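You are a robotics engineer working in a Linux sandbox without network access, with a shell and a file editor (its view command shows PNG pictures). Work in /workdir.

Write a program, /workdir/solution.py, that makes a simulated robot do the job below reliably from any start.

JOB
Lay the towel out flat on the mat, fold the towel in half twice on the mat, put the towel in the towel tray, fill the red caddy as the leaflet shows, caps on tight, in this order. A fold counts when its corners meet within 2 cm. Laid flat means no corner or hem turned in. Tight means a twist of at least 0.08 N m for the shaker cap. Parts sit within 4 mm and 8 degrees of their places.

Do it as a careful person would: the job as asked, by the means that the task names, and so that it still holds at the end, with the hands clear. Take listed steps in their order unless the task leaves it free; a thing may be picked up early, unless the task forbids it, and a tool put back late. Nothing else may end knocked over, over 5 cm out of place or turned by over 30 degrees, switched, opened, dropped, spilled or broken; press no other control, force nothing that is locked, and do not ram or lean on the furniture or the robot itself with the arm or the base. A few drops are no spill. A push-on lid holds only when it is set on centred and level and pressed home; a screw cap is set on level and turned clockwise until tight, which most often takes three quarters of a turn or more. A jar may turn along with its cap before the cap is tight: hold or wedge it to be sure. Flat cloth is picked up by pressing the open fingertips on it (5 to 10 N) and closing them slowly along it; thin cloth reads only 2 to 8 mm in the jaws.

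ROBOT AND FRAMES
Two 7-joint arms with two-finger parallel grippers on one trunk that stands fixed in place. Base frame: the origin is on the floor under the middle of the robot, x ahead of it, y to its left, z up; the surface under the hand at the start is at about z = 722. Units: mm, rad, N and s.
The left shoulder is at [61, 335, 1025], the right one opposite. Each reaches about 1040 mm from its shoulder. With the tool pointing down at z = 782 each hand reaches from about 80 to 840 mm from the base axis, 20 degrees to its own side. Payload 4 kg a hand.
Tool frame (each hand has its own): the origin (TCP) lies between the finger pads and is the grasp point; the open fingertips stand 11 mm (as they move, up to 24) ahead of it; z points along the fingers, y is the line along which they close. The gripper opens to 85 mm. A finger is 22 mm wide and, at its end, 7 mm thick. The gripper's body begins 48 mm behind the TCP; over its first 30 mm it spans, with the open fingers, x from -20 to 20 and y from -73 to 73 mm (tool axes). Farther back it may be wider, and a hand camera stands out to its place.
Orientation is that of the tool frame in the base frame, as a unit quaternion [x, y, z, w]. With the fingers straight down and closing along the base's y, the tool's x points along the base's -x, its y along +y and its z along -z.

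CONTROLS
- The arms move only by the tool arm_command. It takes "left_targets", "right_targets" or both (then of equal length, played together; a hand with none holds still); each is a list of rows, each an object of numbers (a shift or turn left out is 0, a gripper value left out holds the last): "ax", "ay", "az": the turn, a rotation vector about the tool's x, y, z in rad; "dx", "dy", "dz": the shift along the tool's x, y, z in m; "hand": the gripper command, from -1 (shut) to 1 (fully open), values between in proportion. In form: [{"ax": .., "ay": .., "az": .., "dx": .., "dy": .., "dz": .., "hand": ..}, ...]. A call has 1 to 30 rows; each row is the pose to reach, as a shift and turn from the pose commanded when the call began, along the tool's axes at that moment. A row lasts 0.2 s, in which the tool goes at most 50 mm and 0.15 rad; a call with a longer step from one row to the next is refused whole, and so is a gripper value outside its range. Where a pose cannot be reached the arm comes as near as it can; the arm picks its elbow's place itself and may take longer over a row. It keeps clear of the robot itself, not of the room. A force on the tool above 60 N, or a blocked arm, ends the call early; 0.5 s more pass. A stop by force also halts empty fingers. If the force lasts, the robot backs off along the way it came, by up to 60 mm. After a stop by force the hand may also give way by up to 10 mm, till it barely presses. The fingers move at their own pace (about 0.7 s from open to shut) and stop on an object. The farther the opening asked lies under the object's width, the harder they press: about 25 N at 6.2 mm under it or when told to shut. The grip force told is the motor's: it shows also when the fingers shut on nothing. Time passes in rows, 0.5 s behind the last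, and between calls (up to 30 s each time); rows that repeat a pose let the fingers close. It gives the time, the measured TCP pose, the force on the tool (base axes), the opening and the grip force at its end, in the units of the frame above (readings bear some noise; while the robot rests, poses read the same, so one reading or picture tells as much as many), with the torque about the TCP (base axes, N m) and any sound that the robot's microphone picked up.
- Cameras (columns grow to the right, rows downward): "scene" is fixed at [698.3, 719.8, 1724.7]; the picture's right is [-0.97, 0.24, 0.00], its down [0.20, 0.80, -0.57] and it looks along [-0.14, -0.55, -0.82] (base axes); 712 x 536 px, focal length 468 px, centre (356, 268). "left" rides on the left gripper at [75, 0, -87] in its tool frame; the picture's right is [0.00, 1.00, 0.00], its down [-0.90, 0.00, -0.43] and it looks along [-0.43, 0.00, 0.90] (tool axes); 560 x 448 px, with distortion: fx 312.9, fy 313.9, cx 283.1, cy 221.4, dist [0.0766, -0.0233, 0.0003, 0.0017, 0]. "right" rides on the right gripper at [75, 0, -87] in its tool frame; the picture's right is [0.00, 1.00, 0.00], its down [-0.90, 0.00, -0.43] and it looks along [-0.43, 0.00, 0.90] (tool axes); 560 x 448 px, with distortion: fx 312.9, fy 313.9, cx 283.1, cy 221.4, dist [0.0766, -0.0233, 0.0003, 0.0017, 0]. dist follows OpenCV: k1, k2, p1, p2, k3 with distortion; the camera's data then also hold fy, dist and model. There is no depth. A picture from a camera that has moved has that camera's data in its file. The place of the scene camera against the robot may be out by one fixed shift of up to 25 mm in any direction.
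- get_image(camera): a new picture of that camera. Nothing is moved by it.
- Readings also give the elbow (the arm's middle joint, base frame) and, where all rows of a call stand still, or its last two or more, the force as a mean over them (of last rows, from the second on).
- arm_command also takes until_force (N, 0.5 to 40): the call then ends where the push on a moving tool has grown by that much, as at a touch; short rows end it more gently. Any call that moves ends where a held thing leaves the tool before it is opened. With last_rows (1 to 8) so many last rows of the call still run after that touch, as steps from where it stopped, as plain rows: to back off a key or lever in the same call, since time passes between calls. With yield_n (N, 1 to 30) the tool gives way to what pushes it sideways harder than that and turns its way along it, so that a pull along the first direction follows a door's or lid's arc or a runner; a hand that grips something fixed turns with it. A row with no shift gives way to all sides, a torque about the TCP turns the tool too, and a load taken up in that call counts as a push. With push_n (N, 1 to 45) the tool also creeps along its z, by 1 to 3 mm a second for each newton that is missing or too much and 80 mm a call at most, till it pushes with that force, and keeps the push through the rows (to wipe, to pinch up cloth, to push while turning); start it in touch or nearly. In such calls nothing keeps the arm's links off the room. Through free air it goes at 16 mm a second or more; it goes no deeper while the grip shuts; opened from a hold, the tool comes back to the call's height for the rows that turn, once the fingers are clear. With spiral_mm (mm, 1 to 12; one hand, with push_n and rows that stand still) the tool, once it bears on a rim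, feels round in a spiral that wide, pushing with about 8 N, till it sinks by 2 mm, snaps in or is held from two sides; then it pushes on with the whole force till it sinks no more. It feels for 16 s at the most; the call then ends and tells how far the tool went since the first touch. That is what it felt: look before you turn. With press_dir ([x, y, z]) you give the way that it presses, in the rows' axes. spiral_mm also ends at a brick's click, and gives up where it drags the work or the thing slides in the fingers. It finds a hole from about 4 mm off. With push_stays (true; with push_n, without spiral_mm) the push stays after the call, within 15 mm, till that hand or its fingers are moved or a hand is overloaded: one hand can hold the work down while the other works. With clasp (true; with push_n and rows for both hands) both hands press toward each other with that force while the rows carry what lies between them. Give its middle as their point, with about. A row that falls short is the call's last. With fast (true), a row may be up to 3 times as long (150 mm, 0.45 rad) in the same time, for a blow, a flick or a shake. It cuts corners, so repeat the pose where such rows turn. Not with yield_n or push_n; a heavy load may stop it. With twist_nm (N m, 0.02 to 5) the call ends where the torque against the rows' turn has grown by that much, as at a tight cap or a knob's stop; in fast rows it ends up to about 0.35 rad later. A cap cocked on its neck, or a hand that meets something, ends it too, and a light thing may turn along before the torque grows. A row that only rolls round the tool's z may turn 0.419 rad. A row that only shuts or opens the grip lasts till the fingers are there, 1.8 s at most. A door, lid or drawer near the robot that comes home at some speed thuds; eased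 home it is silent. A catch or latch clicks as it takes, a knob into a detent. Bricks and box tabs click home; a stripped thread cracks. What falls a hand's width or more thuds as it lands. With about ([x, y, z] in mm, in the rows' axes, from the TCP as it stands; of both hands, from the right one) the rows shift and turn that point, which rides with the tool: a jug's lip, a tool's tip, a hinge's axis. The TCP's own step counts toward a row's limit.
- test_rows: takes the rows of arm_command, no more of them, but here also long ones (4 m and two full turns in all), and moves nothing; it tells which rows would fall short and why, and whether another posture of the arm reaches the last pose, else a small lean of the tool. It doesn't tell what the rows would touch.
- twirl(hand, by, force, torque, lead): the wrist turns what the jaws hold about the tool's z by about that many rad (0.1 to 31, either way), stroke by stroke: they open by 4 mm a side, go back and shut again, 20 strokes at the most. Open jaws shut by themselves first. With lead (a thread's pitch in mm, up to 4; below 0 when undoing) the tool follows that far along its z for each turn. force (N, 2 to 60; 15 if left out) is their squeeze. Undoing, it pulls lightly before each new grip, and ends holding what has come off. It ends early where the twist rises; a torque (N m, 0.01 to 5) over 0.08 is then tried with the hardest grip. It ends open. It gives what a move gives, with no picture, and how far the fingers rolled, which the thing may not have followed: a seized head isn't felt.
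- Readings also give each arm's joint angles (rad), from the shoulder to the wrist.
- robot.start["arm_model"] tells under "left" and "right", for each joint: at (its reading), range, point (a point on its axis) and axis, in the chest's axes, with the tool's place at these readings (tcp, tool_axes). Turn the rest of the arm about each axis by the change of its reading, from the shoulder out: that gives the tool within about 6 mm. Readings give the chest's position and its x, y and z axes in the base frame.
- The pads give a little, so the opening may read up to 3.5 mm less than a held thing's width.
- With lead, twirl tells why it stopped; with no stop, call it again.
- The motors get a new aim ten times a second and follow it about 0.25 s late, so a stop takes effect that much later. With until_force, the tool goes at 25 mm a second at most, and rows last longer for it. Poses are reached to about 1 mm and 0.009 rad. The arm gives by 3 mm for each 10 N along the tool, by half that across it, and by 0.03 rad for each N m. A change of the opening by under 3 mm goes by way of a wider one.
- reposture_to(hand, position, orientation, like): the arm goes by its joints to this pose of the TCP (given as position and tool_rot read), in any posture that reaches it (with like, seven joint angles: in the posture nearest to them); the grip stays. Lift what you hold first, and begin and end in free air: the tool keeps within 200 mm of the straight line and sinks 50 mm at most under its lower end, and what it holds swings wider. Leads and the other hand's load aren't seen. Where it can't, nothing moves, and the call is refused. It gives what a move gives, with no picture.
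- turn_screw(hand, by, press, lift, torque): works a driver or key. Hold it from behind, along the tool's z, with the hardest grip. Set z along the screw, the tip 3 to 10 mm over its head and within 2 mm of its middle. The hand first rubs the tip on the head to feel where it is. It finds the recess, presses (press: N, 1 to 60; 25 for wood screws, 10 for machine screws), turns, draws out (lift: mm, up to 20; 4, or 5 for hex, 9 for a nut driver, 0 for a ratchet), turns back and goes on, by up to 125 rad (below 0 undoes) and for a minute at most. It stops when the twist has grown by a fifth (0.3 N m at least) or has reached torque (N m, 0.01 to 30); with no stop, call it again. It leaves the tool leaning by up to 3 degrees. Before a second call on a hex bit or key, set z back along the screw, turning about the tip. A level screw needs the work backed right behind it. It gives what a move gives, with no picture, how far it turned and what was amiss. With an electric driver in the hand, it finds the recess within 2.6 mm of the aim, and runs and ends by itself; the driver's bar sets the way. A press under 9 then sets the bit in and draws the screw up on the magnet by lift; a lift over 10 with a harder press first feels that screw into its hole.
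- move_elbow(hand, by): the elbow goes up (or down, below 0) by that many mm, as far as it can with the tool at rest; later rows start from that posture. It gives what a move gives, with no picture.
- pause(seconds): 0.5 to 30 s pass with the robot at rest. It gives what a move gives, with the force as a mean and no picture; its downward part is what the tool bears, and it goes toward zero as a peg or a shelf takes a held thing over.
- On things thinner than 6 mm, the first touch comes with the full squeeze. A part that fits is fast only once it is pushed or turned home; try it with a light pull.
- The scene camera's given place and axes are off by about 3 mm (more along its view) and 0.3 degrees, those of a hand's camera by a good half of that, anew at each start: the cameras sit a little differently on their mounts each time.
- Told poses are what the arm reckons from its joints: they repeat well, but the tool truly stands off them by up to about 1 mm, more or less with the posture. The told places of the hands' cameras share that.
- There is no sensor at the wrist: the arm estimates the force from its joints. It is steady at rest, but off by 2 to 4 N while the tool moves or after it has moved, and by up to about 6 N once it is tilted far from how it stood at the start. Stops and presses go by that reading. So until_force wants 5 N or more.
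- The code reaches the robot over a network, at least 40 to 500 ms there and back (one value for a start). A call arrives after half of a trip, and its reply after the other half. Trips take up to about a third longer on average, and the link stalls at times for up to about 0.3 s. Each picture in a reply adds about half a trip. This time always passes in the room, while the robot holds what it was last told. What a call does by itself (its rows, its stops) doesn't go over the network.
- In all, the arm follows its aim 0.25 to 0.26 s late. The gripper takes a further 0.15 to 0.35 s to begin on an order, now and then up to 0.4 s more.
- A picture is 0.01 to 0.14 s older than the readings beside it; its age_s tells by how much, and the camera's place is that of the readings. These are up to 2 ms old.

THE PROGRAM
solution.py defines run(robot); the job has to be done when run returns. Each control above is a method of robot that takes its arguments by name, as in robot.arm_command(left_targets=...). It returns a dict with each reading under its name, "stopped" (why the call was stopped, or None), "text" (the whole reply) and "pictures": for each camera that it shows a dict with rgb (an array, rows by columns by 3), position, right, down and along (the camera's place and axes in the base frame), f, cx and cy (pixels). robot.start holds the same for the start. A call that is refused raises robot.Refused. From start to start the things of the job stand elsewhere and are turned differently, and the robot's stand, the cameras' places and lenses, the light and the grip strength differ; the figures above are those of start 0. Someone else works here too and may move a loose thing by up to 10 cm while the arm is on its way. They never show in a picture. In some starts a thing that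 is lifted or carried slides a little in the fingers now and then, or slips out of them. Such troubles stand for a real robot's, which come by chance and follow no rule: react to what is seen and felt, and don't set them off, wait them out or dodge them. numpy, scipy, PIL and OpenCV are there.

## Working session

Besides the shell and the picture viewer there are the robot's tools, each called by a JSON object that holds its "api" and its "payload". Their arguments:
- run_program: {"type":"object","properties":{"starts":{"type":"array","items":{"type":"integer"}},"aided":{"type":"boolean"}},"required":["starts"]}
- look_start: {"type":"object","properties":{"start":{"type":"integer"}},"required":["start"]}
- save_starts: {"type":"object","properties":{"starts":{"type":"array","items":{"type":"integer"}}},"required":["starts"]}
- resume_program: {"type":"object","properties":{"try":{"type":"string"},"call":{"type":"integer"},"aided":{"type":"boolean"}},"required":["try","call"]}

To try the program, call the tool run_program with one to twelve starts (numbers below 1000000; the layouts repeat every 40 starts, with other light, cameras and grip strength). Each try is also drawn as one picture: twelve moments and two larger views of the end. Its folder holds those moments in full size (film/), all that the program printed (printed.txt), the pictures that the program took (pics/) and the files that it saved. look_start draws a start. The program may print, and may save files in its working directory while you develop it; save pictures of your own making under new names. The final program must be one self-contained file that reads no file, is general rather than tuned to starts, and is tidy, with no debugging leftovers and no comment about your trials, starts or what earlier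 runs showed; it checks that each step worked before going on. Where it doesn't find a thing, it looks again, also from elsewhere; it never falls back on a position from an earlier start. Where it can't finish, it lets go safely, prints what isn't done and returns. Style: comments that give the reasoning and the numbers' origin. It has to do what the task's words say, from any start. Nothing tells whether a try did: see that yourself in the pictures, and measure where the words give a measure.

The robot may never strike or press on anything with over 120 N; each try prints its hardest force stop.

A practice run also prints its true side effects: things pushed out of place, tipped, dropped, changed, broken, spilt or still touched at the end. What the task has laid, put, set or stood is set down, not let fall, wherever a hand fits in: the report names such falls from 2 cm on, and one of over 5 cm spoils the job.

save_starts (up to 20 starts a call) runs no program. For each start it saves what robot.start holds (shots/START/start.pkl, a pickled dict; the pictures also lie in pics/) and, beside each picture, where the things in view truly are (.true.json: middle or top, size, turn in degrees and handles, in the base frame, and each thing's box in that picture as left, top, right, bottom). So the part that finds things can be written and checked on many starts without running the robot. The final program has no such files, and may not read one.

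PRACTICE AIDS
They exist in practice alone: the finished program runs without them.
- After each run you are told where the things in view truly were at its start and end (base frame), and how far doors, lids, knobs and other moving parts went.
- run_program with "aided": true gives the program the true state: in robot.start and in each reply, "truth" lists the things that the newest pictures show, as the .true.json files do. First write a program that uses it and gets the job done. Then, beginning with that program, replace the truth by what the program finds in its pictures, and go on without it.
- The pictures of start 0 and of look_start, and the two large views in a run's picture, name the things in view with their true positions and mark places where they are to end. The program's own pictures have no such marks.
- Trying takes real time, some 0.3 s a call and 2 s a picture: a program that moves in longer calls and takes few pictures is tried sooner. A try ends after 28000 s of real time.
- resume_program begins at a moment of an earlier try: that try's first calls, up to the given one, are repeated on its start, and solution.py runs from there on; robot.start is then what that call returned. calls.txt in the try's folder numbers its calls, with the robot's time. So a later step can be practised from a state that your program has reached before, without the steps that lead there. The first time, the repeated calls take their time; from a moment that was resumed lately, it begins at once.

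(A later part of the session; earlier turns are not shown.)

View /workdir/dev/a.png

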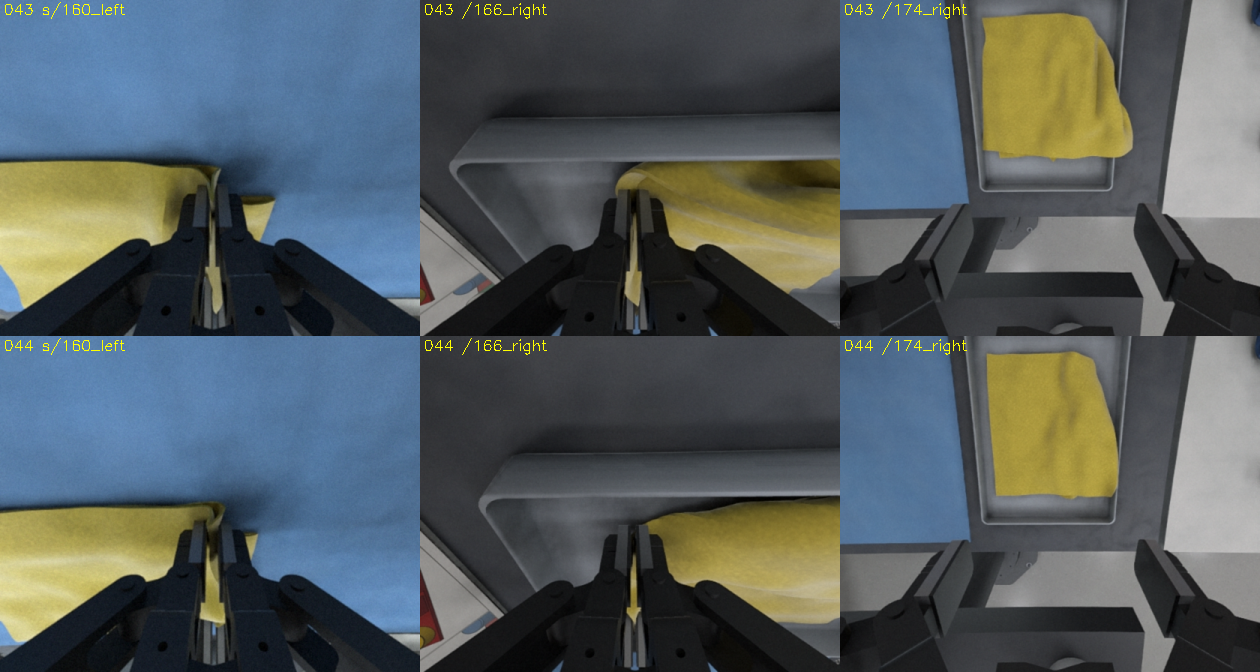

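```bash
cd /workdir && ls -la . src dev && wc -l src/*.py && cat src/a_base.py
```

```text
.:
total 128
drwxr-xr-x   9 agent agent  4096 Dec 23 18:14 .
drwxr-xr-x  22 root  root   4096 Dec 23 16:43 ..
drwxr-xr-x   2 agent agent  4096 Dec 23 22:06 __pycache__
drwxr-xr-x   3 agent agent  4096 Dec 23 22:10 dev
drwxr-xr-x   2 agent agent  4096 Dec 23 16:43 pics
drwxr-xr-x 113 agent agent  4096 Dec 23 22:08 runs
drwxr-xr-x  42 agent agent  4096 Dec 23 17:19 shots
-rw-r--r--   1 agent agent 91687 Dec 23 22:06 solution.py
drwxr-xr-x   2 agent agent  4096 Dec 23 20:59 src
drwxr-xr-x   3 agent agent  4096 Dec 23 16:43 start0

dev:
total 11892
drwxr-xr-x 3 agent agent    4096 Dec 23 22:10 .
drwxr-xr-x 9 agent agent    4096 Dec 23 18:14 ..
-rw-r--r-- 1 agent agent 1087057 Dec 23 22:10 a.png
-rw-r--r-- 1 agent agent 2532723 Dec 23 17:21 b.png
-rw-r--r-- 1 agent agent    1458 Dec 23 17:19 base0.py
-rw-r--r-- 1 agent agent     577 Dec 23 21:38 call.py
-rw-r--r-- 1 agent agent       1 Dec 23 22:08 counter.txt
-rw-r--r-- 1 agent agent    2270 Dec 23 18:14 dbg.py
-rw-r--r-- 1 agent agent    1934 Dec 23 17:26 e1.py
-rw-r--r-- 1 agent agent    4016 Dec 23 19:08 e10.py
-rw-r--r-- 1 agent agent    2547 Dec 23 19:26 e11.py
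-rw-r--r-- 1 agent agent     133 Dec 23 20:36 e12.py
-rw-r--r-- 1 agent agent     682 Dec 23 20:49 e13.py
-rw-r--r-- 1 agent agent    2689 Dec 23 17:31 e2.py
-rw-r--r-- 1 agent agent     460 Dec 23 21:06 e20.py
-rw-r--r-- 1 agent agent     516 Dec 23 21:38 e21.py
-rw-r--r-- 1 agent agent    1479 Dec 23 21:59 e22.py
-rw-r--r-- 1 agent agent    1322 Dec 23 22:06 e23.py
-rw-r--r-- 1 agent agent    1225 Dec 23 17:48 e3.py
-rw-r--r-- 1 agent agent     589 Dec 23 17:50 e4.py
-rw-r--r-- 1 agent agent     740 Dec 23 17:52 e5.py
-rw-r--r-- 1 agent agent     235 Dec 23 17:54 e6.py
-rw-r--r-- 1 agent agent    1509 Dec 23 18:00 e7.py
-rw-r--r-- 1 agent agent     270 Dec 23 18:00 e8.py
-rw-r--r-- 1 agent agent    1205 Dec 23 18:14 e9.py
-rw-r--r-- 1 agent agent    5062 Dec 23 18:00 ec.py
-rw-r--r-- 1 agent agent    2106 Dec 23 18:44 f1.py
-rw-r--r-- 1 agent agent    1807 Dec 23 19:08 f2.py
-rw-r--r-- 1 agent agent    1452 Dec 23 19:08 kdbg.py
-rw-r--r-- 1 agent agent     151 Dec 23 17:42 last.sh
-rw-r--r-- 1 agent agent    2026 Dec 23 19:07 lib.py
-rw-r--r-- 1 agent agent 4158734 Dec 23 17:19 m0.png
-rw-r--r-- 1 agent agent 4160117 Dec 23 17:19 m1.png
-rw-r--r-- 1 agent agent     111 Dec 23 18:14 mk.sh
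-rw-r--r-- 1 agent agent     636 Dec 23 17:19 mont.py
-rw-r--r-- 1 agent agent   20902 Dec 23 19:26 old_towel.py
-rw-r--r-- 1 agent agent   20253 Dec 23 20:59 old_towel2.py
-rw-r--r-- 1 agent agent     195 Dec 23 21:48 order.json
-rw-r--r-- 1 agent agent     611 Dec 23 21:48 order.py
-rw-r--r-- 1 agent agent    1066 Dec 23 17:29 show.py
drwxr-xr-x 2 agent agent    4096 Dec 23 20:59 src_before_rewrite
-rw-r--r-- 1 agent agent     306 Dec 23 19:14 sum.sh
-rw-r--r-- 1 agent agent     729 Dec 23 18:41 surv.py
-rw-r--r-- 1 agent agent     802 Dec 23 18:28 t1.py
-rw-r--r-- 1 agent agent    1067 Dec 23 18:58 t2.py
-rw-r--r-- 1 agent agent     217 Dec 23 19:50 t3.py
-rw-r--r-- 1 agent agent     735 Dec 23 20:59 t4.py
-rw-r--r-- 1 agent agent    2556 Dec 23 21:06 tdbg.py
-rw-r--r-- 1 agent agent     411 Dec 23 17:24 truth.py
-rw-r--r-- 1 agent agent     351 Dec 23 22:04 tv.sh

src:
total 104
drwxr-xr-x 2 agent agent  4096 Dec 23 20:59 .
drwxr-xr-x 9 agent agent  4096 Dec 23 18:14 ..
-rw-r--r-- 1 agent agent 14787 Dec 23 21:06 a_base.py
-rw-r--r-- 1 agent agent  6679 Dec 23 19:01 b_view.py
-rw-r--r-- 1 agent agent  3178 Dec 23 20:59 c_table.py
-rw-r--r-- 1 agent agent 29175 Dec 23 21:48 d_towel.py
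-rw-r--r-- 1 agent agent 11247 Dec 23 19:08 e_shapes.py
-rw-r--r-- 1 agent agent  5114 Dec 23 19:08 f_caddy.py
-rw-r--r-- 1 agent agent 15359 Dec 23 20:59 g_kit.py
  336 src/a_base.py
  133 src/b_view.py
   59 src/c_table.py
  508 src/d_towel.py
  174 src/e_shapes.py
   85 src/f_caddy.py
  286 src/g_kit.py
 1581 total
import copy
import functools
import itertools

import numpy as np
import cv2
from scipy import ndimage
from scipy.optimize import least_squares
from scipy.spatial.transform import Rotation

HANDS = ("left", "right")
OTHER = {"left": "right", "right": "left"}
SIDE = {"left": 1.0, "right": -1.0}
UP = np.array([0.0, 0.0, 1.0])
AHEAD, LEFT = np.array([1.0, 0.0]), np.array([0.0, 1.0])
DOWN = np.diag([-1.0, 1.0, -1.0])   # fingers down, closing along y, camera toward the robot
MAT_Z = 722.0                       # the working surface, from the robot's description
TABLE_Z = 720.0                     # the mat is 2 mm thick
FULL_OPEN = 85.0
FINGERTIP = 24.0                    # how far the half-shut fingertips stand ahead of the TCP

# Sizes in mm, measured with the hands' cameras.
MAT_SIZE = np.array([540.0, 520.0])
TRAY_SIZE = np.array([280.0, 210.0])   # along the middle of its rim
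TRAY_FLOOR, TRAY_TOP = 724.0, 746.0
TOWEL = (395.0, 295.0)
PINCH_OPENING = 50.0                # a narrower pinch doesn't raise a ridge in flat cloth
CORNER_INSET = 13.0                 # a fingertip this far inside an edge lies wholly on the cloth
HANG_Z = 1430.0                     # hung from here by a corner, the towel leaves room for a hand below


class Setback(Exception):
    """A step didn't go as planned; the text says how. Whoever catches it looks again and starts over."""


def vec(*values):
    return np.array(values, float)


def norm(v):
    return float(np.linalg.norm(v))


def unit(v):
    return np.asarray(v, float) / max(norm(v), 1e-9)


def at(xy, z):
    return vec(xy[0], xy[1], z)


def heading(angle):
    return vec(np.cos(angle), np.sin(angle))


def angle_of(v):
    return float(np.arctan2(v[1], v[0]))


def left_of(v):
    return vec(-v[1], v[0])


def wrap(angle, period=2 * np.pi):
    return (angle + period / 2) % period - period / 2


def turn(rotvec):
    return Rotation.from_rotvec(rotvec).as_matrix()


def rotvec_of(matrix):
    return Rotation.from_matrix(matrix).as_rotvec()


def tool(yaw, lean=(0.0, 0.0)):
    """Orientation with the camera on the side `yaw`, the fingers swung from straight down
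    toward the level direction `lean` by that vector's length (rad)."""
    return turn([lean[1], -lean[0], 0.0]) @ turn([0.0, 0.0, yaw - np.pi]) @ DOWN


def yaw_and_lean(rot):
    """The inverse of tool()."""
    z = rot[:, 2]
    lean = unit(z[:2]) * np.arccos(np.clip(-z[2], -1.0, 1.0))
    upright = turn([lean[1], -lean[0], 0.0]).T @ rot
    return angle_of(upright[:, 0]), lean


def tips_ahead(opening):
    """The fingers swing on 57 mm links, so their tips come forward as they close."""
    return FINGERTIP - 13.0 * (opening / FULL_OPEN) ** 2.6


def hand_clearance(pos, rot, opening, points):
    """The least distance from the points to the hand, taken as boxes round the fingertips, the
    fingers, the body and the camera."""
    local = (points - pos) @ rot
    boxes = (((-11.0, -opening / 2 - 9.0, -12.0), (11.0, opening / 2 + 9.0, tips_ahead(opening))),
             ((-20.0, -opening / 2 - 30.0, -48.0), (20.0, opening / 2 + 30.0, -12.0)),
             ((-36.0, -73.0, -200.0), (36.0, 73.0, -48.0)), ((30.0, -35.0, -125.0), (100.0, 35.0, -65.0)))
    return min(np.linalg.norm(np.maximum(np.maximum(low - local, local - high), 0.0), axis=1).min(initial=1e3)
               for low, high in boxes)


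class Kinematics:
    """One arm as shoulder ball, elbow hinge and wrist ball, built from the robot's own model."""

    def __init__(self, start, hand):
        model = start["arm_model"][hand]
        chest, axes = vec(*start["chest position"]), np.array(start["chest axes"], float).T
        self.q0 = vec(*model["at"])
        self.limits = np.array(model["range"], float)
        self.points = np.array(model["point"], float) @ axes.T + chest
        self.axes = np.array([unit(a) for a in model["axis"]]) @ axes.T
        self.tcp0 = axes @ vec(*model["tcp"]) + chest
        self.rot0 = axes @ np.array(model["tool_axes"], float).T
        self.shoulder = self.points[1]
        self.upper = norm(self.points[3] - self.points[1])
        self.fore = norm(self.points[5] - self.points[3])
        self.hand_length = norm(self.tcp0 - self.points[5])

    def forward(self, q):
        """TCP, orientation, and the joints' points and axes at the angles q."""
        rot, shift, points, axes = np.eye(3), np.zeros(3), [], []
        steps = turn(self.axes * (q - self.q0)[:, None])
        for point, axis, step in zip(self.points, self.axes, steps):
            points.append(rot @ point + shift)
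            axes.append(rot @ axis)
            shift = shift + rot @ (point - step @ point)
            rot = rot @ step
        return rot @ self.tcp0 + shift, rot @ self.rot0, np.array(points), np.array(axes)

    def wrist(self, pos, rot):
        return pos - rot[:, 2] * self.hand_length

    def azimuth(self, pos, rot):
        return angle_of(self.wrist(pos, rot) - self.shoulder)

    def elbow(self, pos, rot):
        """The elbow at its highest place for this pose; None if the wrist is out of range."""
        line = self.wrist(pos, rot) - self.shoulder
        d = norm(line)
        if not 265.0 < d < self.upper + self.fore - 8.0:
            return None
        along = (d * d + self.upper ** 2 - self.fore ** 2) / (2 * d)
        rise = unit(UP - line * line[2] / (d * d))
        return self.shoulder + line * along / d + rise * np.sqrt(self.upper ** 2 - along ** 2)

    def wrist_angles(self, pos, rot):
        """The three wrist angles of the elbow-up posture, up to their signs; None if too far."""
        elbow = self.elbow(pos, rot)
        if elbow is None:
            return None
        fore = unit(self.wrist(pos, rot) - elbow)
        level = unit(np.cross(UP, self.wrist(pos, rot) - self.shoulder))
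        hinge = unit(np.cross(fore, rot[:, 2]))
        outer = np.cross(rot[:, 2], hinge)
        return vec(np.arctan2(np.cross(level, hinge) @ fore, level @ hinge),
                   np.arccos(np.clip(fore @ rot[:, 2], -1.0, 1.0)),
                   np.arctan2(np.cross(outer, rot[:, 0]) @ rot[:, 2], outer @ rot[:, 0]))

    def reaches(self, pos, rot, margin=0.1):
        """Whether the elbow-up posture takes this pose with the wrist inside its ranges."""
        angles = self.wrist_angles(pos, rot)
        return angles is not None and bool(np.all(np.abs(angles) < self.limits[4:, 1] - margin))

    def posture(self, pos, rot):
        """Joint angles for this pose with the elbow up and the arm not twisted."""
        elbow = self.elbow(pos, rot)

        def error(q):
            p, r, points, _ = self.forward(q)
            away = np.zeros(3) if elbow is None else (points[3] - elbow) * 0.1
            return np.r_[p - pos, 300.0 * rotvec_of(r @ rot.T), away]
        low, high = self.limits[:, 0] + 0.01, self.limits[:, 1] - 0.01
        seeds = [vec(self.azimuth(pos, rot), 0.5, 0.0, 1.5, 0.0, 1.0, roll) for roll in (0.0, -2.2, 2.2)]
        fits = [least_squares(error, np.clip(s, low, high), bounds=(low, high), max_nfev=40) for s in seeds]
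        return min(fits, key=lambda fit: fit.cost).x


class Arms:
    """Moves the two hands through poses given in the base frame."""

    def __init__(self, robot):
        self.robot = robot
        self.last = robot.start
        self.kin = {h: Kinematics(robot.start, h) for h in HANDS}
        self.camera_error = {h: np.zeros(6) for h in HANDS}
        self.mount = {}     # each camera's place and axes in its tool frame, focal length, middle row
        for hand in HANDS:
            view, (pos, rot) = View(robot.start["pictures"][hand]), self.pose(hand)
            self.mount[hand] = (rot.T @ (view.origin - pos), view.axes @ rot, *view.matrix[1, 1:])

    def pose(self, hand):
        return (vec(*self.last[hand + "_position"]),
                Rotation.from_quat(self.last[hand + "_tool_rot"]).as_matrix())

    def pos(self, hand):
        return self.pose(hand)[0]

    def width(self, hand):
        return float(self.last[hand + "_grip_width"])

    def force(self, hand):
        return vec(*self.last[hand + "_contact_force"])

    def line(self, hand, pos, rot=None, step=45.0, start=None, rows=1):
        """Poses along a straight line. The last joint has a gap in its range where the camera
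        faces the shoulder, so the yaw goes the way round that does not cross it."""
        p0, r0 = start or self.pose(hand)
        rot = r0 if rot is None else rot
        pos = np.asarray(pos, float)
        (y0, l0), (y1, l1) = yaw_and_lean(r0), yaw_and_lean(rot)

        def poses(spin):
            swing = np.hypot(spin, norm(l1 - l0)) + 0.5 * min(abs(spin), norm(l1 - l0))
            n = int(max(rows, np.ceil(norm(pos - p0) / step), np.ceil(swing / 0.14)))
            return [(p0 + (pos - p0) * t, tool(y0 + spin * t, l0 + (l1 - l0) * t))
                    for t in np.arange(1, n + 1) / n]

        def widest_roll(path):
            angles = [self.kin[hand].wrist_angles(*p) for p in [(p0, r0)] + path]
            return max((abs(a[2]) for a in angles if a is not None), default=0.0)
        spin = wrap(y1 - y0)
        path = poses(spin)
        if abs(spin) > 0.5 and widest_roll(path) > 2.8:
            other = poses(spin - np.sign(spin) * 2 * np.pi)
            return other if widest_roll(other) < widest_roll(path) - 0.05 else path
        return path

    def route(self, hand, stops, step=45.0):
        """Lines through several (position, orientation) stops."""
        path = []
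        for pos, rot in stops:
            path += self.line(hand, pos, rot, step, path[-1] if path else None)
        return path

    def play(self, paths, grips=None, **options):
        """Runs one list of poses per hand, side by side. grips: opening in mm per hand, one value
        or one per row. Rows count from the measured pose, so that the arm's sag doesn't add up.
        Returns False if a call ended early."""
        n = max(len(p) for p in paths.values())
        for first in range(0, n, 30):
            call = {}
            for hand, path in paths.items():
                p0, r0 = self.pose(hand)
                rows = []
                for i in range(first, min(first + 30, n)):
                    pos, rot = path[min(i, len(path) - 1)]
                    values = np.r_[r0.T @ (pos - p0) / 1000.0, rotvec_of(r0.T @ rot)]
                    row = dict(zip(("dx", "dy", "dz", "ax", "ay", "az"), values.tolist()))
                    if grips and hand in grips:
                        widths = np.atleast_1d(grips[hand])
                        width = widths[min(i, len(widths) - 1)]
                        row["hand"] = float(np.clip(2.0 * width / FULL_OPEN - 1.0, -1.0, 1.0))
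                    rows.append(row)
                call[hand + "_targets"] = rows
            self.last = self.robot.arm_command(**call, **options)
            if self.last["stopped"] is not None or "out of reach" in self.last["text"]:
                return False
        return True

    def move(self, hand, pos, rot=None, grip=None, step=45.0, **options):
        return self.play({hand: self.line(hand, pos, rot, step)},
                         None if grip is None else {hand: grip}, **options)

    def move_both(self, goals, grips=None, step=45.0, **options):
        """Straight lines that begin and end together. goals: (position, orientation) per hand."""
        n = max(len(self.line(h, *g, step)) for h, g in goals.items())
        return self.play({h: self.line(h, *g, step, rows=n) for h, g in goals.items()}, grips, **options)

    def grip(self, hands, width, **options):
        hands = [hands] if isinstance(hands, str) else hands
        return self.play({h: [self.pose(h)] for h in hands}, {h: width for h in hands}, **options)

    def pause(self, seconds=0.5):
        self.last = self.robot.pause(seconds=seconds)

    def picture(self, camera):
        return self.robot.get_image(camera=camera)["pictures"][camera]

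    def look(self, hand):
        return View(self.picture(hand)).corrected(self.camera_error[hand])

    def settle_posture(self, hand):
        """Wide turns swing the elbow aside or flip the wrist, and later moves then run into a joint's
        end. The elbow is raised with the tool at rest. Unwinding the wrist swings the tool, so that
        is only done with an open hand high above the table."""
        pos, rot = self.pose(hand)
        elbow = self.kin[hand].elbow(pos, rot)
        if elbow is None:
            return
        if norm(elbow - vec(*self.last[hand + "_elbow"])) > 130.0:
            try:
                self.last = self.robot.move_elbow(hand=hand, by=elbow[2] - self.last[hand + "_elbow"][2])
            except self.robot.Refused:
                pass
        joints = self.last[hand + "_joint angles"]
        wound = abs(joints[2]) > 1.3 or (abs(joints[4]) > 2.2 and rot[2, 2] < -0.75)
        if wound and pos[2] > 900.0 and self.width(hand) > FULL_OPEN - 3.0:
            self.reposture(hand, pos, rot)

    def reposture(self, hand, pos, rot):
        kin = self.kin[hand]
        like = kin.posture(pos, rot)
        try:
            self.last = self.robot.reposture_to(hand=hand, position=pos.tolist(), like=like.tolist(),
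                                                orientation=Rotation.from_matrix(rot).as_quat().tolist())
        except self.robot.Refused:
            return False
        return True

    def travel(self, goals, grips=None):
        """Takes hands through free air. A hand that the straight line leaves short goes by its joints."""
        if not self.move_both(goals, grips):
            for hand, (pos, rot) in goals.items():
                if not self.move(hand, pos, rot) and not self.reposture(hand, pos, rot):
                    raise Setback("the %s hand can't get to %s" % (hand, np.round(pos)))
        for hand in goals:
            self.settle_posture(hand)

    def look_pose(self, hand, point, distance, yaw=None, row=150.0):
        """The pose, as upright as the arm's reach allows, in which the hand's camera has `point`
        that far away in the middle of this picture row (the fingers hide the rows below 255)."""
        kin, (place, axes, focal, middle) = self.kin[hand], self.mount[hand]
        outward = unit((point - kin.shoulder)[:2])
        yaw = angle_of(outward) if yaw is None else yaw
        ray = unit(axes[2] + axes[1] * (row - middle) / focal)
        upright = heading(yaw) * np.arctan2(-ray[0], ray[2])
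        for lean in sorted(np.arange(-0.6, 1.2, 0.05), key=abs):
            rot = tool(yaw, upright + outward * lean)
            pos = point - rot @ (place + ray * distance)
            if kin.reaches(pos, rot):
                return pos, rot
        raise Setback("the %s camera can't be aimed at %s" % (hand, np.round(point)))
```

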